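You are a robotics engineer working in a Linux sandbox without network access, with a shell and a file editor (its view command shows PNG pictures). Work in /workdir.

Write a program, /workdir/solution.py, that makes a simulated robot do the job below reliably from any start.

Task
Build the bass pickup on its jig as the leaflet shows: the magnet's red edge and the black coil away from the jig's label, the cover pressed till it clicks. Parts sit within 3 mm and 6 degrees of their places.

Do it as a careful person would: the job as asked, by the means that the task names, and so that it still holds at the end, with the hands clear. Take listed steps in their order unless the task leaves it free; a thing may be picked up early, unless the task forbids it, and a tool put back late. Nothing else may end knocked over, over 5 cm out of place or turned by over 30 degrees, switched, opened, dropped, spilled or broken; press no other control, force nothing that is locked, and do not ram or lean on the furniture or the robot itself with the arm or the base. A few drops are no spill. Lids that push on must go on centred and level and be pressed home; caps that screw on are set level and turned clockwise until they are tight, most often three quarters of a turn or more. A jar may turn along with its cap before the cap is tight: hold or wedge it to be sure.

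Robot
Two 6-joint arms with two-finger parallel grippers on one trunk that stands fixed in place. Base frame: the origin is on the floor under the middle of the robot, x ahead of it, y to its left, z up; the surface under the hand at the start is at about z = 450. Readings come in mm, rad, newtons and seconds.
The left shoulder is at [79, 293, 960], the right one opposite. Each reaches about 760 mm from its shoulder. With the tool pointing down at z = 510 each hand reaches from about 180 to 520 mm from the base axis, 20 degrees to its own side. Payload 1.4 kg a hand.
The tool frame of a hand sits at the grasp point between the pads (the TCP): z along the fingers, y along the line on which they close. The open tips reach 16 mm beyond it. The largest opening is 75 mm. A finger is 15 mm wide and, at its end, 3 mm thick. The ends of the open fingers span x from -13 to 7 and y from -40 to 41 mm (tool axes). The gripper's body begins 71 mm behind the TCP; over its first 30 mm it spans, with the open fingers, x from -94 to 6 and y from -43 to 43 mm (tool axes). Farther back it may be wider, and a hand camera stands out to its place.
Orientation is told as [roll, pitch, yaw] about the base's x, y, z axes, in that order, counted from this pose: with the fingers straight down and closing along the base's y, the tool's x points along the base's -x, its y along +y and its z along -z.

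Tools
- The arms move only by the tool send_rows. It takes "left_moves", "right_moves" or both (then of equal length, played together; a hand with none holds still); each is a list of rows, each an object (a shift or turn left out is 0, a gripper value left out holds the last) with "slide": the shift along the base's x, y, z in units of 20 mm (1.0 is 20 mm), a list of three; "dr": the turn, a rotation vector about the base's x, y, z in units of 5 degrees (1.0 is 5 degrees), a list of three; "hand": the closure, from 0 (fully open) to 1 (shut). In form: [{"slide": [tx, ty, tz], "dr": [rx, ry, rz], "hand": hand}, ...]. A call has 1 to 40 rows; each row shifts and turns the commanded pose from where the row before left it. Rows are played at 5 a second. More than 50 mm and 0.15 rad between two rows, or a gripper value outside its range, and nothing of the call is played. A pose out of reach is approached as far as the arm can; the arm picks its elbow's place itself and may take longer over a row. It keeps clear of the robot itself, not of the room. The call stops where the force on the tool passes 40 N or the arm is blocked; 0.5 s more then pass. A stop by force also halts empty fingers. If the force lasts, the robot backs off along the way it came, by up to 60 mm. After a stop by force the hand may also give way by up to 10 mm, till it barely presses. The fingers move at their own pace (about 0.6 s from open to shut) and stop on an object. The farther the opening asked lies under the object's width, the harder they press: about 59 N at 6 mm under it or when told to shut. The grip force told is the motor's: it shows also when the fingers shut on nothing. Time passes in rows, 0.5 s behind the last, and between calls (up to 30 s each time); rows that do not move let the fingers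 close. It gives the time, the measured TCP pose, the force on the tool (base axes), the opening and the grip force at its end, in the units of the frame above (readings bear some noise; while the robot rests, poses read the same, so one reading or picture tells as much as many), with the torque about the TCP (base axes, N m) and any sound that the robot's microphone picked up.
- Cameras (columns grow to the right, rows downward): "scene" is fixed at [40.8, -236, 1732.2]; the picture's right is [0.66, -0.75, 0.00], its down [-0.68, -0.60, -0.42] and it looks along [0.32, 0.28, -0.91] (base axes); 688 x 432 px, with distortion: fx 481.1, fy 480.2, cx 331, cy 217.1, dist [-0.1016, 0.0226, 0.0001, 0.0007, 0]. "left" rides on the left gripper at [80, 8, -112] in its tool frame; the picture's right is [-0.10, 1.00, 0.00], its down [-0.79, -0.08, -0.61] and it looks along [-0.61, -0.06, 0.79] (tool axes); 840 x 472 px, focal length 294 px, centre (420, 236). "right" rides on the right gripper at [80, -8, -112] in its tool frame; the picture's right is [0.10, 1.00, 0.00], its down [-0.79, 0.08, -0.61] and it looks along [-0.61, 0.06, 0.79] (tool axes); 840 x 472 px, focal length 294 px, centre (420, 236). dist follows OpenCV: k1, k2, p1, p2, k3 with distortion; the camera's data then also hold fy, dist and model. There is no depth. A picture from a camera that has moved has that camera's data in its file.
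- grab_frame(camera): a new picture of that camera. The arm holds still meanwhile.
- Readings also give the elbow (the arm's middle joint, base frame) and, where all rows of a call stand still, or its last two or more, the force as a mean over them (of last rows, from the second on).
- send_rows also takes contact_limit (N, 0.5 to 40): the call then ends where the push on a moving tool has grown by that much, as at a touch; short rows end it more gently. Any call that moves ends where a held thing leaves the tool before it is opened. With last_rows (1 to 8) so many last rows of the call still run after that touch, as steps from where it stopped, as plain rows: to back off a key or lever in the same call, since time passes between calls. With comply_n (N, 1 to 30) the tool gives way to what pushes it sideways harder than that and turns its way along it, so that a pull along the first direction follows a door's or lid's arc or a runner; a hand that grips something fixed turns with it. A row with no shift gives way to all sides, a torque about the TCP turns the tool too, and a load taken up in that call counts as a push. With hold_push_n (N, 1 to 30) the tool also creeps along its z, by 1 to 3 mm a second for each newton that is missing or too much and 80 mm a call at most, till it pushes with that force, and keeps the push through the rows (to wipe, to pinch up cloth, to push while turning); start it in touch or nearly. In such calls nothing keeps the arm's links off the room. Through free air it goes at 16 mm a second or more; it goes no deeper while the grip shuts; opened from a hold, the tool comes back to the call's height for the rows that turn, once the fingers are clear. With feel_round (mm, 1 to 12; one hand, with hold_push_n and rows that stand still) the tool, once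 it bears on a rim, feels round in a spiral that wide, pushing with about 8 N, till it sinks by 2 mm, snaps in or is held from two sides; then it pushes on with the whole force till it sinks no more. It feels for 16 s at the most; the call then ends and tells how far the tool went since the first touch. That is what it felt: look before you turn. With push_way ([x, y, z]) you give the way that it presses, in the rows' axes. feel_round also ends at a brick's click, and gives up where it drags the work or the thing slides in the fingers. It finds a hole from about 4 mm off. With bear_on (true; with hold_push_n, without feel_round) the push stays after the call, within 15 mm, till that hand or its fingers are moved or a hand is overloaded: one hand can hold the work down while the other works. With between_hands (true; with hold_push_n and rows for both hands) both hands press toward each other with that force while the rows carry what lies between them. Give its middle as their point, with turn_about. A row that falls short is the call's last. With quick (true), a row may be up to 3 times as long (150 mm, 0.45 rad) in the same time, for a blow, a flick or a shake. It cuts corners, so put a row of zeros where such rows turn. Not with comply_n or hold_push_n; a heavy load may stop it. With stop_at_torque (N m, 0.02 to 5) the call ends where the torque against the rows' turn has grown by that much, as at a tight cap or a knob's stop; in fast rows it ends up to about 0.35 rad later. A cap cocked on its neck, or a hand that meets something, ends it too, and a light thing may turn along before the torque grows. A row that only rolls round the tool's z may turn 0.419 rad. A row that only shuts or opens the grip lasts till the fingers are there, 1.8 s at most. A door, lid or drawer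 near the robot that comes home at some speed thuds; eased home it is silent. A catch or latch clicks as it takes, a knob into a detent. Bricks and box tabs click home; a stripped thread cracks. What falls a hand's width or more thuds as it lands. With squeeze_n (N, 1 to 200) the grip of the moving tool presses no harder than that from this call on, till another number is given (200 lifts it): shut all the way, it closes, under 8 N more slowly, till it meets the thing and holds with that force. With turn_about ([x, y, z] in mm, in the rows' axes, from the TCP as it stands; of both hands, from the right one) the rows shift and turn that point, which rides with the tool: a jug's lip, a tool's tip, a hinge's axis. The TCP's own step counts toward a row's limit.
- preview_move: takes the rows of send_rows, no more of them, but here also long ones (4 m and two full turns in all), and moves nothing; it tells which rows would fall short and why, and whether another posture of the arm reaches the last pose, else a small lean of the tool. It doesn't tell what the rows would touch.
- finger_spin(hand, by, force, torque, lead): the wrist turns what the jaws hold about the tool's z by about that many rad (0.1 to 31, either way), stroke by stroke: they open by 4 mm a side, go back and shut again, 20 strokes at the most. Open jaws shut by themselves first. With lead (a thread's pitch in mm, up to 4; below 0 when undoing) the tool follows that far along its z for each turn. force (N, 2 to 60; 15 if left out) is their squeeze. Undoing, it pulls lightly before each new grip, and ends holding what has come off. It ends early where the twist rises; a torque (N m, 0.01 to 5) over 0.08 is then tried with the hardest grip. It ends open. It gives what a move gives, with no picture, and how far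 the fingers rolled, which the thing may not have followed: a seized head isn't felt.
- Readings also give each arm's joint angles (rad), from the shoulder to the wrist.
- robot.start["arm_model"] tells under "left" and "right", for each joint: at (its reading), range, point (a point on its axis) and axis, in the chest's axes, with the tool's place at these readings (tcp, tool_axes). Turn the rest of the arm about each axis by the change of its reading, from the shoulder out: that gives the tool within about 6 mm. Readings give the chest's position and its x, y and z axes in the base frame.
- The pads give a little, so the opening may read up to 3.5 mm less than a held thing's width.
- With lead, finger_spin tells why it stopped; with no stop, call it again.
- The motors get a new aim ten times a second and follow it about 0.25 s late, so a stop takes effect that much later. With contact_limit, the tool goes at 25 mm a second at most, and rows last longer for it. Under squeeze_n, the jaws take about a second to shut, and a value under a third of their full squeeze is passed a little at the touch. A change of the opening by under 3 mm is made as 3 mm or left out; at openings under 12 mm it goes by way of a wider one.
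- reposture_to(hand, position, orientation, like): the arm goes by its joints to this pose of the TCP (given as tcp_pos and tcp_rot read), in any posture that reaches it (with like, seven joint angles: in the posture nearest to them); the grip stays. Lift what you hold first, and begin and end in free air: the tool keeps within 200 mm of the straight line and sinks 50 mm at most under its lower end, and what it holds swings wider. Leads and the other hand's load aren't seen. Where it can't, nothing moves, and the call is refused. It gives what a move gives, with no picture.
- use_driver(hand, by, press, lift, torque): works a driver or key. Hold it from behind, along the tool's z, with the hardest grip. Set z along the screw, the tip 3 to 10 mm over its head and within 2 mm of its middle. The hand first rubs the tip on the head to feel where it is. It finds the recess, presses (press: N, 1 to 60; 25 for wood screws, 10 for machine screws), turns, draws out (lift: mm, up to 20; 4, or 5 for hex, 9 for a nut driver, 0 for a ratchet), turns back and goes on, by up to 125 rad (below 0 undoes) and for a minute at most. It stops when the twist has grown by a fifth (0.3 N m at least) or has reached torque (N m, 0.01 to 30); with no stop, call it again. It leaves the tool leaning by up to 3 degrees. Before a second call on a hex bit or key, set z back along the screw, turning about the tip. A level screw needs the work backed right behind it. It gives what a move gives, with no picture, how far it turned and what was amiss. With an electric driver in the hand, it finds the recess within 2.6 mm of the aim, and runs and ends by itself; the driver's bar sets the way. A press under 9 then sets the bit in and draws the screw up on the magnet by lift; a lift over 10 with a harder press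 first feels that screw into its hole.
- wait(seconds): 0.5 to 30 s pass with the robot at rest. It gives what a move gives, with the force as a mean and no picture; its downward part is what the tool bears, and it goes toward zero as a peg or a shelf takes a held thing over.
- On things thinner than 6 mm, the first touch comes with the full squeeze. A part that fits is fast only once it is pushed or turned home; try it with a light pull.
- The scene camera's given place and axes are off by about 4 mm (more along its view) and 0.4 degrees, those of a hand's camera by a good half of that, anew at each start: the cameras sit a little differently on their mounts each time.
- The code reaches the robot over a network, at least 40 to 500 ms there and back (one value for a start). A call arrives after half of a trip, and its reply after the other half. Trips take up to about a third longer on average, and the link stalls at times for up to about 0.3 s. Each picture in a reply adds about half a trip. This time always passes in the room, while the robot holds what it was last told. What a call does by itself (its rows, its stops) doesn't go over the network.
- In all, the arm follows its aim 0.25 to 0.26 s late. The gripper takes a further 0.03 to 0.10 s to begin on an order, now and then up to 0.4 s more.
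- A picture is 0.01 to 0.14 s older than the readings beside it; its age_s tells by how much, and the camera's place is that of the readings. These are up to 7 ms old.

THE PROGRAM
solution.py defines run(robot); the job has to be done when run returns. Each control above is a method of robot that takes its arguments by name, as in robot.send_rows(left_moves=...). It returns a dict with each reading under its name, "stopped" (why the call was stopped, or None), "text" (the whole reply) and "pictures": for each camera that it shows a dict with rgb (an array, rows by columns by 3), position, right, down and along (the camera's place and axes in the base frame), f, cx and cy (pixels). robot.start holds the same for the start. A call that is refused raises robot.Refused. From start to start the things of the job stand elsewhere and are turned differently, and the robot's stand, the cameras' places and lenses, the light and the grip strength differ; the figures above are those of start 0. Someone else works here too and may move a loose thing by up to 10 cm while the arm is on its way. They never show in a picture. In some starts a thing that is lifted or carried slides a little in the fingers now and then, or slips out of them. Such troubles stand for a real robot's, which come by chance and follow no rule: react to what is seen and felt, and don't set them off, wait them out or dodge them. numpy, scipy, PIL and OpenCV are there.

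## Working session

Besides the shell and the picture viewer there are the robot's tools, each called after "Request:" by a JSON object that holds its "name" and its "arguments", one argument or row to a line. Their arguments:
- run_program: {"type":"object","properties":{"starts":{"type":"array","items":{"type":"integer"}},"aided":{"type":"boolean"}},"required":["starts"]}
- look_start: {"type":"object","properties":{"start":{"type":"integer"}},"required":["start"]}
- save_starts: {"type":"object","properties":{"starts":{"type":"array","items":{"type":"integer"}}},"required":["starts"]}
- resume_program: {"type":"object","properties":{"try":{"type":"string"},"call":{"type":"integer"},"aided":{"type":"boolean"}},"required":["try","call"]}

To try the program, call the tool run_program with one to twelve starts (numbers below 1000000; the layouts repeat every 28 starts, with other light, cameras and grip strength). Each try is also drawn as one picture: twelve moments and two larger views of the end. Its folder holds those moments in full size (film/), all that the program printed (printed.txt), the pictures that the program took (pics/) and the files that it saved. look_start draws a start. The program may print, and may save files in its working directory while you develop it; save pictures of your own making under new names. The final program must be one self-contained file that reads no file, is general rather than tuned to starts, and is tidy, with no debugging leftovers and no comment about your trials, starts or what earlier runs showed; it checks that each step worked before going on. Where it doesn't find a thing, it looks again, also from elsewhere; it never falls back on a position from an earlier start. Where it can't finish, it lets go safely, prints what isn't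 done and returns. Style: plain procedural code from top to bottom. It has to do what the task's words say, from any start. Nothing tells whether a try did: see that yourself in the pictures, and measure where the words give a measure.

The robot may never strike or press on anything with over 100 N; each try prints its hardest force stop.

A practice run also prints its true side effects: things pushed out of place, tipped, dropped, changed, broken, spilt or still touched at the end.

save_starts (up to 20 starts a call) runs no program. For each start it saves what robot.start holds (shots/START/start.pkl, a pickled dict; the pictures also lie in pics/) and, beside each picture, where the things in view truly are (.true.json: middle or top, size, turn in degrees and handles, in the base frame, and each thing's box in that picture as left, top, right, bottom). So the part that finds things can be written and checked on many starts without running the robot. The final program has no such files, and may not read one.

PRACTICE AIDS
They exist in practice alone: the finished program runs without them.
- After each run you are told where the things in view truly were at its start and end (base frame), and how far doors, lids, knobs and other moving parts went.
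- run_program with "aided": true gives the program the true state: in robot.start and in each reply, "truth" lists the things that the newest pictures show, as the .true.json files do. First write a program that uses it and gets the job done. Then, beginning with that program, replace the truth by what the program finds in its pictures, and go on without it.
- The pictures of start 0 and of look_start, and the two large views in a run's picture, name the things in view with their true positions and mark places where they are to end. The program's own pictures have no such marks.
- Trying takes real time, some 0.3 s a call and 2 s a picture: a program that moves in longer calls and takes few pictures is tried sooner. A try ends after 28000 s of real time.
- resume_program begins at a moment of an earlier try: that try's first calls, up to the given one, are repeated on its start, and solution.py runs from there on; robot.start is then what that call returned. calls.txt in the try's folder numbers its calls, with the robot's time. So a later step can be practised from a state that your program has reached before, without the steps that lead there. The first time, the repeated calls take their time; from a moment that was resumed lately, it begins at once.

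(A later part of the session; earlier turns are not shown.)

View /workdir/tmp/a.png

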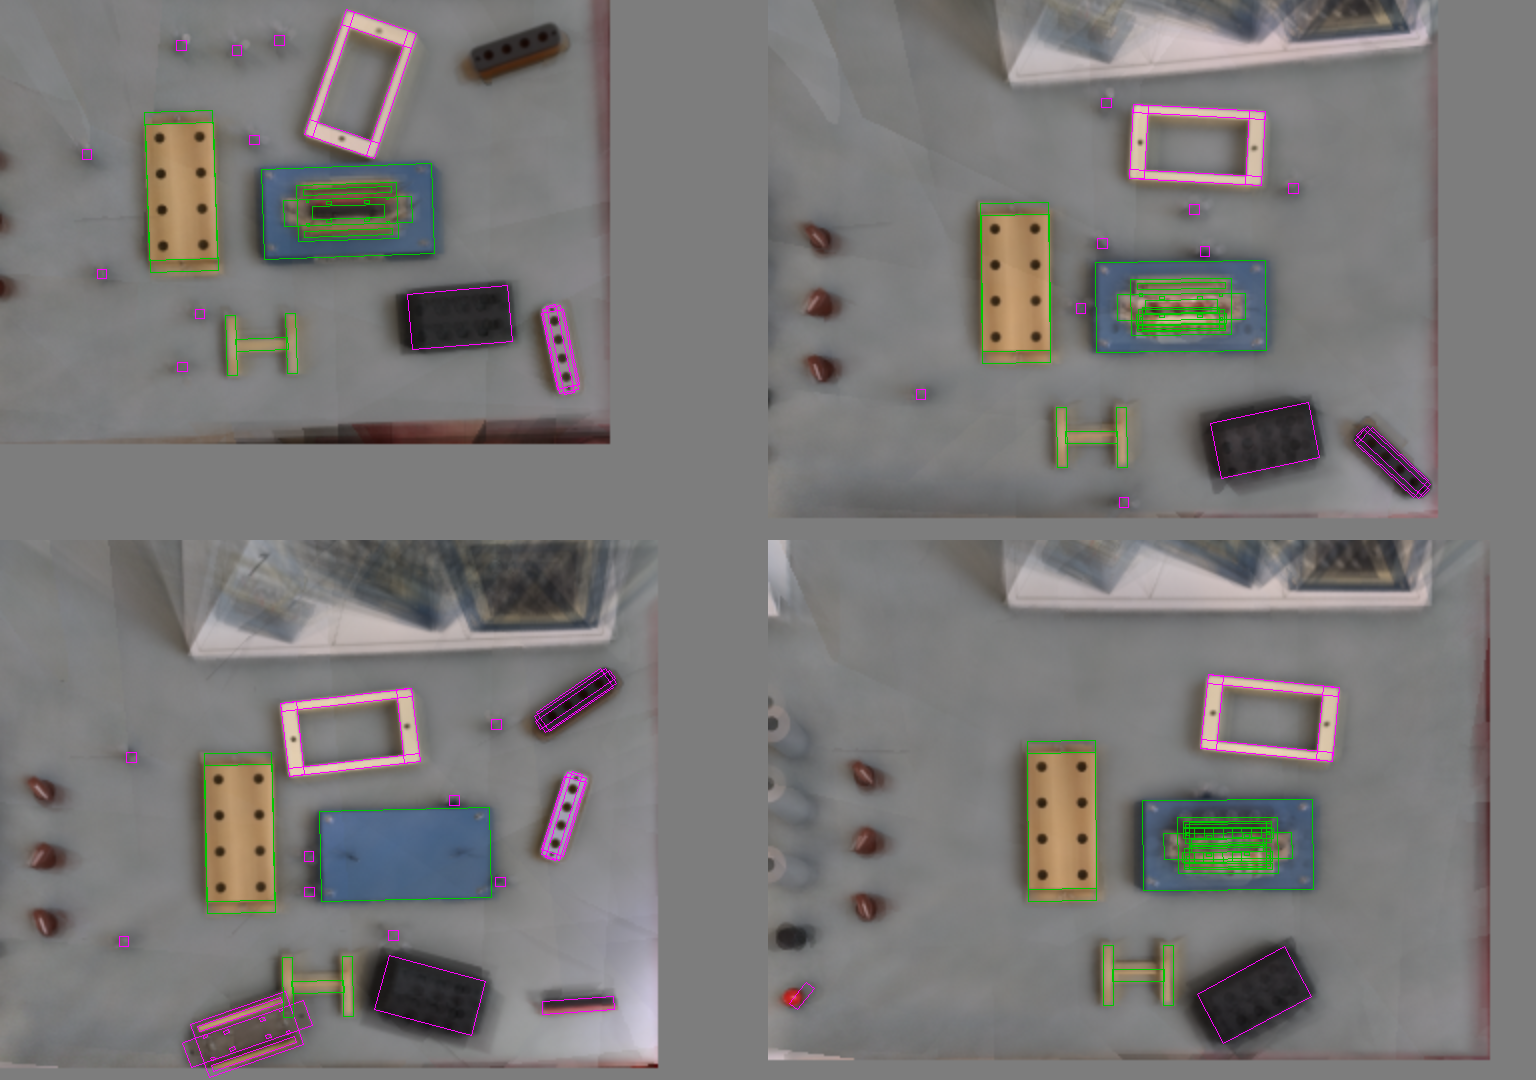

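```bash
cd /workdir && cat build.sh && wc -l src/*.py dev/*.py && cat src/a_head.py src/b_arm.py
```

```text
cd /workdir; cat src/*.py > solution.py; [ "$1" = final ] || cat dev/hooks.py >> solution.py; python -m py_compile solution.py && wc -l solution.py
    80 src/a_head.py
   324 src/b_arm.py
   115 src/c_shapes.py
   268 src/d_vision.py
   402 src/e_find.py
   217 src/f_plan.py
   306 src/g_act.py
   128 src/h_job.py
    16 dev/brief.py
    14 dev/cam.py
     9 dev/ed.py
    43 dev/ex.py
    66 dev/hooks.py
    40 dev/kin.py
   123 dev/lib.py
    94 dev/meas.py
    23 dev/plan.py
    34 dev/vis0.py
  2302 total
"""Builds the bass pickup on its jig, guided by the two hand cameras.

Lengths are in mm, angles in rad, poses are 4x4 matrices in the base frame.
A part's own frame lies in the middle of its underside, x along its length.
"""
import cv2
import numpy as np
from scipy import fft
from scipy.linalg import block_diag
from scipy.spatial.transform import Rotation

inv = np.linalg.inv
norm = np.linalg.norm
rad = np.radians
RNG = np.random.default_rng(0)
UP = np.array([0.0, 0.0, 1.0])
BENCH_Z = 740.0
SIDE = {"left": 1, "right": -1}

JOB = {}      # the robot, its last reply and the progress of the work
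ARMS = {}     # per hand: command, readings and calibration
THINGS = {}   # per name: shape and pose of all that has been found


# ---------------------------------------------------------------- geometry

def shift(x=0.0, y=0.0, z=0.0):
    pose = np.eye(4)
    pose[:3, 3] = x, y, z
    return pose


def spin(axis, angle):
    """Rotation about the x (0), y (1) or z (2) axis; angle may be an array."""
    pose = np.tile(np.eye(4), np.shape(angle) + (1, 1))
    i, j = (axis + 1) % 3, (axis + 2) % 3
    pose[..., i, i] = pose[..., j, j] = np.cos(angle)
    pose[..., j, i] = np.sin(angle)
    pose[..., i, j] = -np.sin(angle)
    return pose


def twist_pose(twist):
    """Pose (or poses) from a shift and a rotation vector."""
    twist = np.asarray(twist, float)
    pose = np.tile(np.eye(4), twist.shape[:-1] + (1, 1))
    pose[..., :3, :3] = Rotation.from_rotvec(twist[..., 3:]).as_matrix()
    pose[..., :3, 3] = twist[..., :3]
    return pose


def pose_twist(pose):
    return np.r_[pose[:3, 3], Rotation.from_matrix(pose[:3, :3]).as_rotvec()]


def twist_map(pose):
    """The matrix that turns twists in the pose's own frame into twists in the frame that it is given in."""
    turn = pose[:3, :3]
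    return np.block([[turn, np.cross(pose[:3, 3], turn.T).T], [0 * turn, turn]])


def carry(pose, points):
    """Points of a pose's frame in the frame that it is given in; a stack of poses gives a stack of them."""
    points = np.asarray(points, float) @ np.swapaxes(pose[..., :3, :3], -1, -2)
    return points + (pose[:3, 3] if pose.ndim == 2 else pose[..., None, :3, 3])


def heading(pose):
    return np.arctan2(pose[1, 0], pose[0, 0])


def on_bench(x, y, yaw=0.0, height=0.0):
    return shift(x, y, BENCH_Z + height) @ spin(2, yaw)


def spread(mm, degrees):
    """Covariance of a pose from its standard deviations (one or three each)."""
    return np.diag(np.r_[np.ones(3) * mm, rad(np.ones(3) * degrees)] ** 2)


# ---------------------------------------------------------------- the arms

SHOULDER_OUT, UPPER_ARM, FOREARM, WRIST_LINK = 20.0, 264.0, (245.0, 60.0), 74.0
WRIST_TO_TCP = np.array([44.0, 0.0, 166.3])
JOINT_LOW = np.array([-2.58, -1.535, 0.035, -1.535, 0.035, -2.059])
JOINT_HIGH = np.array([2.58, 2.059, 3.054, 1.535, 3.106, 2.059])
POINTING_DOWN = np.diag([-1.0, 1.0, -1.0, 1.0])
FULL_OPENING = 75.0

FRICTION = rad([0.4, 0.5, 1.0, 1.25, 1.1, 0.8])       # how far a moving joint trails its command
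LOAD_FRICTION = rad([0.0, 0.125, 0.0, 0.0, 0.0, 0.0])  # and how much more for each N m
DROOP = rad([0.0, 0.1, 0.3, 0.0, 0.0, 0.0])           # middle of that band
BACKLASH = rad([0.065, 0.0, 0.0, 0.0, 0.065, 0.03])   # reading minus link, by the side that is driven
FLEX = np.array([0.12, 0.04, 0.04, 0.04, 0.05, 0.05])
STIFFNESS = np.array([80, 80, 80, 10, 10, 10])        # N m for each rad of command beyond the joint
RESTING = rad([0.2, -0.1, -0.3, 0.0, 0.37, 0.3])      # command less reading at which a joint does not creep
PULSE = np.array([1.8, 1.55, 1.5, 1.25, 1.4, 1.25])   # the shortest pulse that moves a joint, in units of its friction
STEERED = np.array([0, 1, 0, 1, 1, 1])                # the joints that make fine corrections
WRIST = np.array([0, 0, 0, 1, 1, 1])

# An arm's errors: six each of joint offsets, sag under load, camera mount and root.
USUAL_ERRORS = np.r_[np.zeros(6), rad([0, 0.06, 0.03, 0.45, 0.75, 0]), np.zeros(6), 0, 0, -1.5, 0, rad(-0.7), 0]
ERROR_SPREAD = np.r_[rad([2, 1, 1, 2.5, 2, 2]), rad([0.001, 0.06, 0.12, 0.3, 0.4, 0.001]),
                     2.2, 2.2, 2.8, rad([0.3, 0.3, 0.3]), 3, 2, 3, rad([0.25, 0.5, 0.001])]


def arm_root(hand, as_read=False):
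    return ARMS[hand]["root"] @ twist_pose(ARMS[hand]["errors"][18:] * (not as_read))


def arm_chain(hand, q, as_read=False):
    """Tool pose at joint angles q, with a point on each joint's axis and the axis."""
    side = SIDE[hand]
    links = ((arm_root(hand, as_read), 2, q[0]),
             (shift(SHOULDER_OUT), 1, q[1]),
             (shift(z=UPPER_ARM), 1, q[2] - np.pi / 2),
             (shift(FOREARM[0], 0, FOREARM[1]), 1, q[3]),
             (shift(WRIST_LINK), 2, side * (q[4] - np.pi / 2)),
             (np.eye(4), 0, q[5]))
    pose, points, axes = np.eye(4), [], []
    for link, axis, angle in links:
        pose = pose @ link @ spin(axis, angle)
        points.append(pose[:3, 3])
        axes.append(pose[:3, axis])
    axes[4] = axes[4] * side
    return pose @ spin(1, np.pi / 2) @ shift(*WRIST_TO_TCP), np.array(points), np.array(axes)


def tool_at(hand, q, as_read=False):
    return arm_chain(hand, q, as_read)[0]


def joints_for(hand, pose, as_read=False):
    """Joint angles for one tool pose or a stack of them; NaN where out of reach."""
    pose = inv(arm_root(hand, as_read)) @ pose
    turn = pose[..., :3, :3]
    wrist = pose[..., :3, 3] - turn @ WRIST_TO_TCP
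    swing = np.arctan2(wrist[..., 1], wrist[..., 0])
    local = spin(2, -swing)[..., :3, :3] @ turn
    sideways = np.arcsin(np.clip(local[..., 1, 2], -1, 1))
    pitch = np.arctan2(-local[..., 2, 2], local[..., 0, 2])
    rest = (spin(2, -sideways) @ spin(1, -pitch))[..., :3, :3] @ local
    roll = np.arctan2(rest[..., 2, 1], rest[..., 1, 1])
    out = np.hypot(wrist[..., 0], wrist[..., 1]) - SHOULDER_OUT - WRIST_LINK * np.cos(pitch)
    up = wrist[..., 2] + WRIST_LINK * np.sin(pitch)
    span = np.hypot(out, up)
    cosine = (UPPER_ARM ** 2 + span ** 2 - norm(FOREARM) ** 2) / (2 * UPPER_ARM * span)
    shoulder = np.arctan2(out, up) - np.arccos(np.where(abs(cosine) <= 1, cosine, np.nan))
    forearm = np.arctan2(FOREARM[1], FOREARM[0]) - np.arctan2(
        up - UPPER_ARM * np.cos(shoulder), out - UPPER_ARM * np.sin(shoulder))
    return np.stack([swing, shoulder, forearm - shoulder + np.pi / 2, pitch - forearm,
                     np.pi / 2 + SIDE[hand] * sideways, roll], -1)


def joint_room(q):
    """Angle left to the nearest joint limit or to the stretched elbow; -1 out of reach."""
    room = np.minimum(q - JOINT_LOW, JOINT_HIGH - q).min(-1)
    return np.nan_to_num(np.minimum(room, (q[..., 2] - 0.45) / 2), nan=-1.0)


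def gravity_load(hand, q):
    """Weight moment on each joint, in N m."""
    pose, points, axes = arm_chain(hand, q)
    masses = ((1, 1.4, (points[1] + points[2]) / 2), (2, 1.0, (points[2] + points[3]) / 2),
              (3, 0.45, points[4]), (5, 0.8, carry(pose, [-35, 0, -100])))
    load = np.zeros(6)
    for joint, mass, centre in masses:
        moment = np.cross(centre - points[:joint + 1], -0.00981 * mass * UP)
        load[:joint + 1] += (moment * axes[:joint + 1]).sum(1)
    return load


def joint_error(hand, q):
    """True joint angles less those that are read, as far as calibrated."""
    errors = ARMS[hand]["errors"]
    return errors[:6] + errors[6:12] * gravity_load(hand, q)


def pose_from(position, angles):
    """A tool pose from the way in which the robot tells it."""
    pose = shift(*position)
    pose[:3, :3] = Rotation.from_euler("xyz", angles).as_matrix()
    return pose @ POINTING_DOWN


def friction(hand, q):
    return FRICTION + LOAD_FRICTION * abs(gravity_load(hand, q))


def read_joints(reply, hand):
    """The joint angles as read, refined by the tool's position, which is told more finely."""
    q = np.delete(reply[hand + "_joint angles"], 2) * [-SIDE[hand], 1, 1, 1, 1, -SIDE[hand]]
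    tool, points, axes = arm_chain(hand, q, True)
    return q + np.linalg.pinv(np.cross(axes, tool[:3, 3] - points).T) @ (reply[hand + "_tcp_pos"] - tool[:3, 3])


def listen(reply):
    JOB["clicked"] |= any(sound in reply["text"] for sound in ("click", "snap"))


def take_readings(reply):
    """Stores each arm's joint angles, freed of the give between motor and link."""
    JOB["reply"] = reply
    listen(reply)
    for hand, arm in ARMS.items():
        q = read_joints(reply, hand)
        lead = arm["command"] - q
        arm["q"] = q - BACKLASH * np.tanh(lead / (0.1 * FRICTION)) - FLEX * lead
        arm["opening"] = reply[hand + "_opening"]


def true_joints(hand):
    arm = ARMS[hand]
    return arm["q"] + joint_error(hand, arm["q"]) + arm["bias"]


def tool_pose(hand):
    return tool_at(hand, true_joints(hand))


def set_up(robot):
    JOB.clear()
    THINGS.clear()
    JOB.update(robot=robot, held=None, clicked=False, misses=[], setbacks=0, let_go={})
    start = robot.start
    for hand in SIDE:
        points = np.array(start["arm_model"][hand]["point"]) + start["chest position"]
        ARMS[hand] = {"root": shift(points[0, 0], points[0, 1], points[1, 2]), "errors": USUAL_ERRORS,
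                      "bias": np.zeros(6), "pulse": np.tile(PULSE, (2, 1))}
        ARMS[hand]["command"] = read_joints(start, hand)
        tool = pose_from(start[hand + "_tcp_pos"], start[hand + "_tcp_rot"])
        ARMS[hand]["mount"] = inv(tool) @ camera_pose(start["pictures"][hand])
    take_readings(start)
    for hand in SIDE:
        reset_command(hand)


# ---------------------------------------------------------------- motion

def row_between(first, second):
    """The row from one pose to another, in the steps of 0.1 mm and 0.01 degrees in which rows are played."""
    turn = Rotation.from_matrix(second[:3, :3] @ first[:3, :3].T).as_rotvec(degrees=True)
    return {"slide": ((second - first)[:3, 3].round(1) / 20).tolist(), "dr": (turn.round(2) / 5).tolist()}


def after_row(pose, row):
    turned = twist_pose(np.r_[0, 0, 0, rad(row["dr"]) * 5]) @ pose
    turned[:3, 3] = pose[:3, 3] + np.array(row["slide"]) * 20
    return turned


def row_size(row):
    """A row's length as a share of the longest that is played."""
    return max(norm(row["slide"]) * 20 / 49, rad(norm(row["dr"]) * 5) / 0.147)


def reset_command(hand):
    """Where the arm's command is not known, sets it to a pose just above where the arm stands."""
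    arm, reply = ARMS[hand], JOB["reply"]
    position, angles = np.array(reply[hand + "_tcp_pos"]), reply[hand + "_tcp_rot"]
    try:
        reply = JOB["robot"].reposture_to(hand=hand, position=(position + 3 * UP).tolist(), orientation=list(angles))
        position = position + 3 * UP
    except JOB["robot"].Refused:
        pass
    arm["sent"] = pose_from(position, angles)
    q = joints_for(hand, arm["sent"], True)
    arm["rest"] = arm["command"] = np.where(np.isnan(q), read_joints(reply, hand), q)
    take_readings(reply)


def play(hand, commands, opening=None):
    """Sends joint commands, in one row each or as many as it takes. Tells whether all were played."""
    arm = ARMS[hand]
    steps, last = [], arm["command"]
    for command in commands:
        command = np.clip(command, JOINT_LOW + 0.01, JOINT_HIGH - 0.01)
        command[2] = max(command[2], 0.36)
        count = 1 + int(1.1 * row_size(row_between(tool_at(hand, last), tool_at(hand, command))))
        steps += list(np.linspace(last, command, count + 1)[1:])
        last = command
    for first in range(0, len(steps), 40):
        rows = []
        for command in steps[first:first + 40]:
            rows.append(row_between(arm["sent"], tool_at(hand, command, True)))
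            arm.update(command=command, sent=after_row(arm["sent"], rows[-1]))
        if opening is not None:
            rows[0]["hand"] = float(np.clip(1 - opening / FULL_OPENING, 0, 1))
        reply = JOB["robot"].send_rows(**{hand + "_moves": rows})
        take_readings(reply)
        if reply["stopped"] or "out of reach" in reply["text"]:
            reset_command(hand)
            return False
    return True


def set_fingers(hand, opening):
    play(hand, [ARMS[hand]["command"]] * 6, opening)


def follow(hand, path, opening=None):
    """Moves along true joint angles, leading each joint by its friction, and lets the joints rest."""
    arm = ARMS[hand]
    if np.isnan(path).any():
        return False
    path = np.array([arm["q"]] + [q - joint_error(hand, q) - arm["bias"] for q in path])
    leads = np.clip(np.diff(path, axis=0) * len(path) / rad(0.3), -1, 1) * friction(hand, path[-1])
    commands = [path[0] - DROOP + 0.9 * leads[0]] + list(path[1:] - DROOP + leads)
    arm["rest"] = path[-1] + RESTING
    return play(hand, commands + [commands[-1]] * 2 + [(commands[-1] + arm["rest"]) / 2, arm["rest"]], opening)


def slide_to(hand, pose, step=3.0):
    """Moves the tool along a straight line, by about step mm a row."""
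    here = tool_pose(hand)
    way = pose_twist(inv(here) @ pose)
    count = 2 + int((norm(way[:3]) + 100 * norm(way[3:])) / step)
    return follow(hand, joints_for(hand, here @ twist_pose(np.linspace(0, 1, count + 1)[1:, None] * way)))


def nudge(hand, change):
    """Turns joints by fractions of a degree with one short pulse, and learns how strong a pulse they need."""
    arm = ARMS[hand]
    before, way, band = arm["q"], np.sign(change), friction(hand, arm["q"])
    index = (way > 0).astype(int), np.arange(6)
    pulse = before + way * (arm["pulse"][index] * band + 2.2 * abs(change)) - DROOP
    rest = np.where(way, before + change / 2 + RESTING, arm["rest"])
    play(hand, [np.where(way, pulse, rest), rest, rest])
    arm["rest"] = np.where(way, arm["q"] + RESTING, arm["rest"])
    arm["pulse"][index] += np.clip(way * (change - (arm["q"] - before)) / band, -0.12, 0.12)
    arm["pulse"] = np.clip(arm["pulse"], PULSE - 0.5, PULSE + 0.9)


def work_frame():
    """What is being steered, in the tool's frame: the held thing, or else the fingertips."""
    return JOB["held"]["grip"] if JOB["held"] else shift(z=FINGER_TIP)


def work_pose(hand):
    return tool_pose(hand) @ work_frame()


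def joint_effects(hand, q):
    """How the work frame moves with each joint: along x, y and z, and about the upright."""
    tool, points, axes = arm_chain(hand, q)
    return np.c_[np.cross(axes, (tool @ work_frame())[:3, 3] - points), axes[:, 2]]


def dip(hand, depth):
    """Lowers the work frame, or raises it, by the shoulder alone. Tells whether it went that far."""
    arm, way = ARMS[hand], np.sign(depth)
    goal, per_mm = work_pose(hand)[2, 3] - depth, -1 / joint_effects(hand, true_joints(hand))[1, 2]
    command = arm["rest"].copy()
    command[1] = arm["q"][1] - DROOP[1] + 0.6 * way * friction(hand, arm["q"])[1]
    for _ in range(int(abs(depth) / 1.5) + 9):
        command[1] += 1.5 * way * per_mm
        if not play(hand, np.linspace(arm["command"], command, 3)[1:]):
            return False
        arrived = way * (work_pose(hand)[2, 3] - goal) < 0
        if arrived:
            break
    command[1] = arm["q"][1] + RESTING[1]
    arm["rest"] = command
    play(hand, np.linspace(arm["command"], command, 4)[1:])
    return arrived


def draw(hand, way):
    """Draws the work frame sideways by the wrist alone, which then goes on pulling at what has stopped it."""
    arm = ARMS[hand]
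    change = np.linalg.solve(joint_effects(hand, true_joints(hand))[3:, [0, 1, 3]].T, np.r_[way[:2], 0])
    arm["rest"] = arm["rest"].copy()
    arm["rest"][3:] = arm["q"][3:] + change + np.sign(change) * FRICTION[3:]
    play(hand, np.linspace(arm["command"], arm["rest"], 9)[1:])


def press(hand, force):
    """Pushes straight down, harder and harder, until just after a click or up to the force; then lets up."""
    arm = ARMS[hand]
    start, rest = work_pose(hand), arm["rest"]
    for push in np.arange(4, force + 1, 3):
        heard = JOB["clicked"]
        torques = -push / 1000 * joint_effects(hand, true_joints(hand))[:, 2]
        lead = torques / STIFFNESS
        command = rest + lead + np.clip(lead, -FRICTION, FRICTION) * (abs(torques) > 1)
        if not play(hand, list(np.linspace(arm["command"], command, 4)[1:]) + [command]):
            return
        if heard and push > 15 or norm((work_pose(hand) - start)[:2, 3]) > 8:
            break
    play(hand, np.linspace(arm["command"], rest, 7)[1:])


def hand_pose(x, y, z, yaw, lean):
    """Tool pose whose camera looks toward yaw, the hand leaning back by lean."""
    return shift(x, y, z) @ spin(2, yaw) @ spin(1, -lean) @ POINTING_DOWN


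def camera_pose(picture):
    axes = np.array([picture["right"], picture["down"], picture["along"]]).T
    pose = shift(*picture["position"])
    pose[:3, :3] = Rotation.from_matrix(axes).as_matrix()
    return pose
```

```bash
cd /workdir && cat src/c_shapes.py src/d_vision.py
```

```text
# ---------------------------------------------------------------- shapes
# Edges are rows of a point and a direction, boxes rows of two corners,
# posts rows of x, y, foot, top and radius.

def line(start, end, step=3.0):
    start, end = np.array(start, float), np.array(end, float)
    count = max(2, int(norm(end - start) / step))
    share = (np.arange(count)[:, None] + 1) / (count + 1)
    return np.hstack([start + share * (end - start), np.tile((end - start) / norm(end - start), (count, 1))])


def arc(x, y, z, radius, first=0.0, last=2 * np.pi, step=2.2):
    count = max(2, int(radius * (last - first) / step + 2.5))
    angle = first + (np.arange(count) + 0.5) / count * (last - first)
    c, s = np.cos(angle), np.sin(angle)
    return np.c_[x + radius * c, y + radius * s, np.full(count, z), -s, c, np.zeros(count)]


def outline(half_x, half_y, z, corner=0.0, x=0.0, y=0.0):
    a, b = half_x - corner, half_y - corner
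    edges = [line((x - a, y + s * half_y, z), (x + a, y + s * half_y, z)) for s in (-1, 1)]
    edges += [line((x + s * half_x, y - b, z), (x + s * half_x, y + b, z), 2.0) for s in (-1, 1)]
    if corner > 2:
        edges += [arc(x + i * a, y + j * b, z, corner, k * np.pi / 2, (k + 1) * np.pi / 2)
                  for k, (i, j) in enumerate(((1, 1), (-1, 1), (-1, -1), (1, -1)))]
    return np.vstack(edges)


def block_edges(half_x, half_y, foot, top, x=0.0, y=0.0):
    uprights = [line((x + i * half_x, y + j * half_y, foot), (x + i * half_x, y + j * half_y, top))
                for i in (-1, 1) for j in (-1, 1) if top - foot > 5]
    return np.vstack([outline(half_x, half_y, z, 0, x, y) for z in (foot, top)] + uprights)


def box(half_x, half_y, foot, top, x=0.0, y=0.0):
    return [x - half_x, y - half_y, foot, x + half_x, y + half_y, top]


def box_corners(boxes, margin=0.0):
    boxes = np.array(boxes, float) + np.repeat([-margin, margin], 3)
    return boxes[:, [[i, j, k] for i in (0, 3) for j in (1, 4) for k in (2, 5)]]


def shape_of(edges, boxes, posts=()):
    boxes = np.array(boxes, float)
    return {"edges": np.vstack(edges), "boxes": boxes, "posts": list(posts),
            "size": boxes[:, 3:].max(0)}


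def on_edge(shape):
    """The shape of a part that stands on one of its long sides."""
    _, half_y, top = shape["size"]
    pose = shift(0, top / 2, half_y) @ spin(0, np.pi / 2)
    corners = carry(pose, box_corners(shape["boxes"]))
    return shape_of([np.c_[carry(pose, shape["edges"][:, :3]), shape["edges"][:, 3:] @ pose[:3, :3].T]],
                    np.c_[corners.min(1), corners.max(1)])


POLE_RADIUS, POLE_HEIGHT = 4.8, 25.0
POLE_HOLES = (-28.5, -9.5, 9.5, 28.5)
BOTH = (-1, 1)
NO_EDGES = np.zeros((0, 6))

SHAPES = {
    "jig": shape_of(
        [block_edges(85, 45, 0, 16)] + [arc(i * 76.5, j * 36.5, 17, 3.4) for i in BOTH for j in BOTH],
        [box(85, 45, 0, 16)], [(i * 57, 0, 16, 24, 2) for i in BOTH]),
    "plate": shape_of(
        [block_edges(50, 28, 0, 2.5)] + [block_edges(7, 13, 0, 2.5, x=i * 57) for i in BOTH]
        + [arc(i * 57, 0, 2.5, 2.4) for i in BOTH] + [block_edges(44, 3, 2.5, 10.5, y=j * 21) for j in BOTH],
        [box(50.1, 28, 0, 2.6), box(64, 13, 0, 2.6)] + [box(44, 3, 2.5, 10.5, y=j * 21) for j in BOTH]
        + [box(2.5, 1.5, 2.5, 6, i * 19, j * 9) for i in BOTH for j in BOTH]
        + [box(1.3, 1.3, 2.5, 18, i * 40, j * 12) for i in BOTH for j in BOTH],
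        [(i * 40, j * 12, 3.5, 16, 2) for i in BOTH for j in BOTH]),
    "magnet": shape_of([block_edges(36, 6.5, 0, 8), line((-36, 2, 8), (36, 2, 8))], [box(36, 6.5, 0, 8)]),
    "coil": shape_of(
        [outline(45, 11.5, z, 6.5) for z in (0, 12)] + [arc(x, 0, 12, 4.9) for x in POLE_HOLES]
        + [arc(i * 40, 0, 12, 2.2) for i in BOTH],
        [box(45, 5, 0, 12), box(38.5, 11.5, 0, 12), box(43, 9.5, 0, 12)]),
    "pole": shape_of([NO_EDGES], [box(POLE_RADIUS, POLE_RADIUS, 0, POLE_HEIGHT)],
                     [(0, 0, 0, POLE_HEIGHT, POLE_RADIUS)]),
    "cover": shape_of(
        [outline(50, 28, z, 2) for z in (0, 23)] + [arc(x, j * 12, 23, 5.5) for x in POLE_HOLES for j in BOTH],
        [box(50, 28, 0, 23)]),
    "ring": shape_of(
        [outline(66, 37, z, 4) for z in (0, 11)] + [block_edges(50.5, 28.5, 0, 11)]
        + [arc(i * 57, 0, 11, 2.5) for i in BOTH],
        [box(7.75, 37, 0, 11, x=i * 58.25) for i in BOTH] + [box(66, 4.25, 0, 11, y=j * 32.75) for j in BOTH]),
    "rack": shape_of(
        [outline(68, 34, 12), outline(80, 34, 0)] + [outline(6, 34, 4, x=i * 74) for i in BOTH]
        + [arc(i * 74, 0, 5, 3.2) for i in BOTH] + [arc(x, j * 20, 12, 5.1) for x in (-54, -18, 18, 54) for j in BOTH],
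        [box(68, 34, 0, 12), box(80, 34, 0, 4)]),
    "rest": shape_of(
        [block_edges(5, 30, 0, 8, x=i * 30) for i in BOTH] + [outline(25, 6, 4)],
        [box(5, 30, 0, 8, x=i * 30) for i in BOTH] + [box(26, 6, 0, 4)]),
    "leaflet": shape_of([NO_EDGES], [box(5, 400, 0, 330, x=5)]),
}
SHAPES.update({kind + " on edge": on_edge(SHAPES[kind]) for kind in ("magnet", "coil", "cover")})

# How parts are gripped: points between the fingertips, the fingers' heading there, the width, a cost.
GRIPS = {
    "plate": [(x, 0, 4.5, 0, 48, (x / 22) ** 2) for x in (-32, -20, -10, 0, 10, 20, 32)],
    "magnet": [(x, 0, 2, 0, 13, (x / 14) ** 2) for x in (-28, -19, -10, -4, 0, 4, 10, 19, 28)],
    "coil": [(x, 0, z, 0, 23, (x / 22) ** 2 + z / 10) for x in (-32, -20, -10, 0, 10, 20, 32) for z in (2.5, 7)],
    "pole": [(0, 0, 14.5, 0, 2 * POLE_RADIUS, 0)],
    "cover": [(x, 0, z, 0, 56, (x / 22) ** 2 + z / 10) for x in (-36, -22, -10, 0, 10, 22, 36) for z in (7, 15)],
    "ring": [(x, j * 32.75, z, 0, 8.5, (x / 22) ** 2 + z / 10)
             for x in (-36, -22, -10, 0, 10, 22, 36) for j in BOTH for z in (2, 6)]
    + [(i * 58.25, y, 2, np.pi / 2, 15.5, 1 + (y / 22) ** 2) for i in BOTH for y in (-14, 0, 14)],
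    "magnet on edge": [(x, 0, 5, 0, 8, (x / 22) ** 2) for x in (-20, -10, 0, 10, 20)],
    "coil on edge": [(x, 0, 12, 0, 12, (x / 22) ** 2) for x in (-20, -10, 0, 10, 20)],
    "cover on edge": [(x, 0, 44, 0, 23, (x / 22) ** 2) for x in (-20, -10, 0, 10, 20)],
}


# ---------------------------------------------------------------- pictures

FINGER_TIP = 16.0
FINGER_PROFILE = np.array([   # along the tool's z: front edge, back edge, thickness
    [15.9, 5.7, -4.5, 2.9], [0.0, 6.0, -18.6, 5.5], [-14.0, 6.0, -33.0, 8.3],
    [-30.0, 6.5, -50.0, 14.5], [-48.0, 6.5, -90.0, 22.0], [-66.0, 6.5, -94.0, 24.0]])
VIEW_SPREAD = rad([0.07, 0.08, 0.1, 0.12, 0.12, 0.12])
COARSE, MEDIUM, FINE = 5.6, 2.8, 1.4   # blurs of the edge maps, in pixels


def camera_mount(hand):
    return ARMS[hand]["mount"] @ twist_pose(ARMS[hand]["errors"][12:18])


def place_view(view):
    hand = view["hand"]
    view["joints"] = view["q"] + joint_error(hand, view["q"]) + view["bias"]
    view["tool"] = tool_at(hand, view["joints"])
    view["pose"] = view["tool"] @ camera_mount(hand)


def make_view(hand, picture):
    """A picture with the camera's pose and a mask of the pixels that the gripper leaves free."""
    arm = ARMS[hand]
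    view = {"hand": hand, "q": arm["q"], "bias": arm["bias"], "opening": arm["opening"], "f": picture["f"],
            "centre": np.array([picture["cx"], picture["cy"]]) - 0.5, "rgb": picture["rgb"], "image": picture["rgb"]}
    place_view(view)
    z, front, back, thickness = FINGER_PROFILE.T
    hulls = [[(x, j * y, depth) for x, y, depth in ((8, 26, -66), (7, 43, -71), (-40, 45, -90), (30, 22, -110))
              for j in BOTH]]
    hulls += [[(x[k], j * (view["opening"] / 2 + out * thickness[k]), z[k])
               for k in (n, n + 1) for x in (front, back) for out in (0, 1)]
              for n in range(len(z) - 1) for j in BOTH]
    covered = np.zeros(view["rgb"].shape[:2], np.uint8)
    for hull in hulls:
        pixels = project(view, carry(view["tool"], hull))
        cv2.fillConvexPoly(covered, cv2.convexHull(np.round(pixels).astype(np.int32)), 1)
    view["free"] = cv2.dilate(covered, np.ones((5, 5))) == 0
    view["free"][[0, 1, -2, -1]] = view["free"][:, [0, 1, -2, -1]] = False
    return view


def project(view, points):
    local = (points - view["pose"][:3, 3]) @ view["pose"][:3, :3]
    return local[..., :2] / np.maximum(local[..., 2:], 1.0) * view["f"] + view["centre"]


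def sample(image, pixels, *more):
    """Nearest pixels of an image; those outside give its border."""
    columns = np.clip(pixels[..., 0] + 0.5, 0, image.shape[1] - 1).astype(int)
    rows = np.clip(pixels[..., 1] + 0.5, 0, image.shape[0] - 1).astype(int)
    return image[(rows, columns) + more]


def behind_boxes(points, eye, boxes, margin):
    """Which points are hidden from the eye by boxes that are grown by the margin."""
    way = 1 / (eye - points + 1e-9)[:, None]
    first = (boxes[:, :3] - margin - points[:, None]) * way
    second = (boxes[:, 3:] + margin - points[:, None]) * way
    enter, leave = np.minimum(first, second).max(2), np.maximum(first, second).min(2)
    return (leave > np.maximum(enter, 0)).any(1)


def facing_edges(shape, eye):
    """The shape's edges and the contours of its posts, as seen from a point of its frame."""
    edges = [shape["edges"]]
    for x, y, foot, top, radius in shape["posts"]:
        toward = np.arctan2(eye[1] - y, eye[0] - x)
        wide = np.arccos(min(radius / np.hypot(eye[0] - x, eye[1] - y), 1))
        for angle in (toward - wide, toward + wide):
            spot = x + radius * np.cos(angle), y + radius * np.sin(angle)
            edges.append(line(spot + (foot + 1,), spot + (top - 1,), 1.5))
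        if radius == POLE_RADIUS:
            for z, inward, open_end in ((foot, 1, eye[2] < foot), (top, -1, eye[2] > top)):
                edges.append(arc(x, y, z, radius - 0.9) if open_end else
                             arc(x, y, z + 0.6 * inward, radius - 0.2, toward - wide, toward + wide))
            return np.vstack(edges)
    edges = np.vstack(edges)
    return edges[~behind_boxes(edges[:, :3], eye, shape["boxes"], -0.03)]


def in_sight(view, points, but=None):
    """Which points are in the picture and hidden by nothing that is known."""
    clear = sample(view["free"], project(view, points))
    for thing in THINGS.values():
        if thing is not but and clear.any():
            inward = inv(thing["pose"])
            clear[clear] = ~behind_boxes(carry(inward, points[clear]), carry(inward, view["pose"][:3, 3]),
                                         thing["shape"]["boxes"], 0.3)
    return clear


def visible_edges(view, thing):
    edges = facing_edges(thing["shape"], carry(inv(thing["pose"]), view["pose"][:3, 3]))
    return edges[in_sight(view, carry(thing["pose"], edges[:, :3]), thing)]


def edge_geometry(view, pose, edges):
    """Pixels and normals of edge points, and how far they move across for a twist of the pose."""
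    relative = inv(view["pose"]) @ pose
    points, ways = carry(relative, edges[:, :3]), edges[:, 3:] @ relative[:3, :3].T
    rays = points[:, :2] / points[:, 2:]
    along = ways[:, :2] - rays * ways[:, 2:]
    normals = along[:, ::-1] * [-1, 1] / (norm(along, axis=1)[:, None] + 1e-9)
    slope = np.c_[normals, -(normals * rays).sum(1)] * view["f"] / points[:, 2:] @ relative[:3, :3]
    return rays * view["f"] + view["centre"], normals, np.c_[slope, np.cross(edges[:, :3], slope)]


def nearest_edges(image, pixels, normals, reach):
    """Distance along each normal to the picture's edge, and the edge's contrast."""
    steps = np.arange(-reach - 1.5, reach + 1.6, 0.5)
    spots = pixels[:, None] + steps[:, None] * normals[:, None]
    profile = 0
    for aside in (-1, 0, 1):
        at = (spots + aside * normals[:, None, ::-1] * [1, -1]).astype(np.float32)
        profile = profile + cv2.remap(image, at[..., 0], at[..., 1], cv2.INTER_CUBIC) / 3
    change = norm((profile[:, 4:] - profile[:, :-4]).reshape(len(pixels), len(steps) - 4, -1), axis=2)
    before, middle, after = change[:, :-2], change[:, 1:-1], change[:, 2:]
    peaks = np.where((middle >= after) & (middle > before), middle, 0)
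    best = (np.sqrt(peaks) * np.exp(-(steps[3:-3] / reach) ** 2)).argmax(1)
    a, b, c = (part[np.arange(len(pixels)), best] for part in (before, middle, after))
    fine = 0.25 * np.clip((a - c) / (a - 2 * b + c - 1e-9), -1, 1)
    return steps[3:-3][best] + fine, peaks[np.arange(len(pixels)), best]


def edge_equations(view, pose, edges, reach):
    """Linear equations that would bring the edges onto those of the picture."""
    pixels, normals, slopes = edge_geometry(view, pose, edges)
    offsets, contrast = nearest_edges(view["image"], pixels, normals, reach)
    return slopes, offsets, contrast ** 2 / (contrast ** 2 + 20 ** 2)


def normal_equations(equations, twist, reach):
    slopes, offsets, weights = equations
    scale = max(0.45, reach / 3.5)
    weights = weights / (1 + ((offsets - slopes @ twist) / scale) ** 2) ** 2 / (3 * scale) ** 2
    return (slopes.T * weights) @ slopes, slopes.T @ (weights * offsets)


def camera_twists(view, pose):
    """How a thing at this pose seems to move with each joint, the camera's mount and the arm's root."""
    inward = inv(pose)
    _, points, axes = arm_chain(view["hand"], view["joints"])
    points, axes = carry(inward, points), axes @ inward[:3, :3].T
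    return (-np.c_[np.cross(points, axes), axes].T, -twist_map(inward @ view["pose"]),
            -twist_map(inward @ arm_root(view["hand"])))


def finger_edges(opening):
    """The contours of the open fingers' ends that the camera sees, in the tool frame."""
    z, front, back, thickness = FINGER_PROFILE[:3].T
    edges = []
    for j in BOTH:
        inner, outer = j * opening / 2, j * (opening / 2 + thickness)
        edges += [line((front[k], outer[k], z[k]), (front[k + 1], outer[k + 1], z[k + 1]), 1.5) for k in (0, 1)]
        edges.append(line((front[0], inner, z[0]), (front[0], outer[0], z[0]), 0.3))
        edges.append(line((back[0], inner, z[0]), (back[1], inner, z[1]), 1.5))
    return np.vstack(edges)


def adjust(views, things, reaches, calibrate=False, looseness=1.0):
    """Fits the poses of things and views, and if asked both arms' errors, to the pictures' edges."""
    for reach in reaches:
        arms = list(ARMS.values())
        known = [np.diag((ERROR_SPREAD * (1 if calibrate else 1e-4)) ** -2.0) for _ in arms]
        known += [np.diag((VIEW_SPREAD * looseness) ** -2.0) for _ in views]
        known += [inv(thing["spread"]) for thing in things]
        away = np.concatenate([(arm["errors"] - USUAL_ERRORS) * calibrate for arm in arms]
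                              + [view["bias"] for view in views]
                              + [pose_twist(inv(thing["prior"]) @ thing["pose"]) for thing in things])
        pairs = []
        for v, view in enumerate(views):
            errors = 24 * list(ARMS).index(view["hand"]) + np.arange(24)
            load = gravity_load(view["hand"], view["q"])
            if calibrate and view["opening"] > 60:
                pairs.append((edge_equations(view, view["tool"], finger_edges(view["opening"]), reach + 2),
                              errors[12:18], camera_twists(view, view["tool"])[1]))
            for t, thing in enumerate(things):
                edges = visible_edges(view, thing)
                if len(edges) > 12:
                    joints, mount, root = camera_twists(view, thing["pose"])
                    columns = np.r_[errors, 48 + 6 * v + np.arange(6), 48 + 6 * (len(views) + t) + np.arange(6)]
                    pairs.append((edge_equations(view, thing["pose"], edges, reach), columns,
                                  np.hstack([joints, joints * load, mount, root, joints, np.eye(6)])))
        prior, step = block_diag(*known), 0 * away
        for _ in range(4):
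            matrix, vector = prior.copy(), -prior @ away
            for equations, columns, chain in pairs:
                part, pull = normal_equations(equations, chain @ step[columns], reach)
                matrix[np.ix_(columns, columns)] += chain.T @ part @ chain
                vector[columns] += chain.T @ pull
            step = np.linalg.solve(matrix, vector)
        for arm, change in zip(arms, step[:48].reshape(2, 24)):
            arm["errors"] = arm["errors"] + change * calibrate
        changes = step[48:].reshape(-1, 6)
        for view, change in zip(views, changes):
            view["bias"] = view["bias"] + change
            place_view(view)
        for thing, change in zip(things, changes[len(views):]):
            thing["pose"] = thing["pose"] @ twist_pose(change)


def edge_maps(view):
    """For each blur, how near each spot lies to an edge of each of eight directions, from 0 to 255."""
    if "maps" not in view:
        logs = cv2.GaussianBlur(np.log(view["rgb"] + np.float32(25)), (0, 0), 0.8)
        across, down = cv2.Sobel(logs, -1, 1, 0, scale=0.125), cv2.Sobel(logs, -1, 0, 1, scale=0.125)
        a, b = (cv2.transform(square, np.ones((1, 3))) for square in (across ** 2 - down ** 2, 2 * across * down))
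        slope, angle = np.sqrt(np.hypot(a, b)), np.arctan2(b, a) / 2
        rows, columns = np.indices(slope.shape, np.float32)
        beside = [cv2.remap(slope, columns + s * np.cos(angle), rows + s * np.sin(angle), cv2.INTER_LINEAR)
                  for s in (-1, 1, -3, 3)]
        power = np.maximum(slope - np.minimum(*beside[2:]), 0) ** 2
        strength = 255 * power / (power + 0.02 ** 2) * (view["free"] & (slope >= np.maximum(*beside[:2])))
        ridge = strength > 1
        apart = abs((angle[ridge, None] / np.pi * 8 - np.arange(8, dtype=np.float32) + 4) % 8 - 4)
        shares = strength[ridge, None] * np.clip(1.6 - 1.25 * apart, 0, 1)
        view["maps"], view["edges"] = {}, strength.astype(np.uint8)
        for blur in (COARSE, MEDIUM, FINE):
            cells = np.zeros([int(size / blur) + 1 for size in slope.shape] + [8], np.float32)
            np.add.at(cells, tuple(((index[ridge] + 0.5) / blur).astype(int) for index in (rows, columns)), shares)
            view["maps"][blur] = np.minimum(cv2.GaussianBlur(cells, (0, 0), 0.95) * (2.6 / blur), 255).astype(np.uint8)
    return view["maps"]


def edge_support(view, poses, edges, blur):
    """For each of many poses, the sum of the picture's support for the edge points, each from 0 to 1."""
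    if len(poses) > 1000:
        return np.hstack([edge_support(view, half, edges, blur) for half in np.array_split(poses, 2)])
    relative = (inv(view["pose"]) @ poses)[:, :3].transpose(1, 0, 2).astype(np.float32)
    edges = edges.T.astype(np.float32)
    points, ways = relative[..., :3] @ edges[:3] + relative[..., 3:], relative[..., :3] @ edges[3:]
    rays = points[:2] / points[2]
    along = ways[:2] - rays * ways[2]
    bins = (np.arctan2(along[0], -along[1]) * (8 / np.pi) + 8.5).astype(np.int8) % 8
    cells = rays * (view["f"] / blur) + np.float32((view["centre"] + 0.5) / blur - 0.5)[:, None, None]
    return sample(edge_maps(view)[blur], cells.transpose(1, 2, 0), bins).sum(1) / 255


def search(views, thing, covariance, blurs=(COARSE, MEDIUM, FINE), count=2500, keep=40):
    """Random search for the thing's pose. Gives the best twist and the share of edges it explains."""
    seen = [(view, visible_edges(view, thing)) for view in views]
    seen = [(view, edges[::1 + len(edges) * len(seen) // 300]) for view, edges in seen if len(edges) > 12]
    if not seen:
        return np.zeros(6), 0.0
    slopes = np.vstack([edge_geometry(view, thing["pose"], edges)[2] for view, edges in seen])
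    stiffness = inv(covariance)
    twists = RNG.normal(size=(count, 6)) @ np.linalg.cholesky(covariance).T
    twists[0] = 0
    for blur in np.repeat(blurs, 3):
        poses = thing["pose"] @ twist_pose(twists)
        scores = sum(edge_support(view, poses, edges, blur) for view, edges in seen) / len(slopes)
        order = np.argsort(0.003 * (twists @ stiffness * twists).sum(1) - scores)[:keep]
        best = twists[order]
        scatter = np.linalg.cholesky(inv(slopes.T @ slopes / len(slopes) * 4 / blur ** 2 + 6 * stiffness))
        twists = np.vstack([best, np.repeat(best, 15, 0) + RNG.normal(size=(15 * len(best), 6)) @ scatter.T])
    return best[0], scores[order[0]]


def align_view(view, thing, looseness):
    """Corrects the view's pose by a search for a thing whose place is known."""
    joints = camera_twists(view, thing["pose"])[0]
    twist, score = search([view], thing, (joints * (VIEW_SPREAD * looseness) ** 2) @ joints.T)
    if score > 0.35:
        view["bias"] = view["bias"] + np.linalg.solve(joints, twist)
        place_view(view)
```

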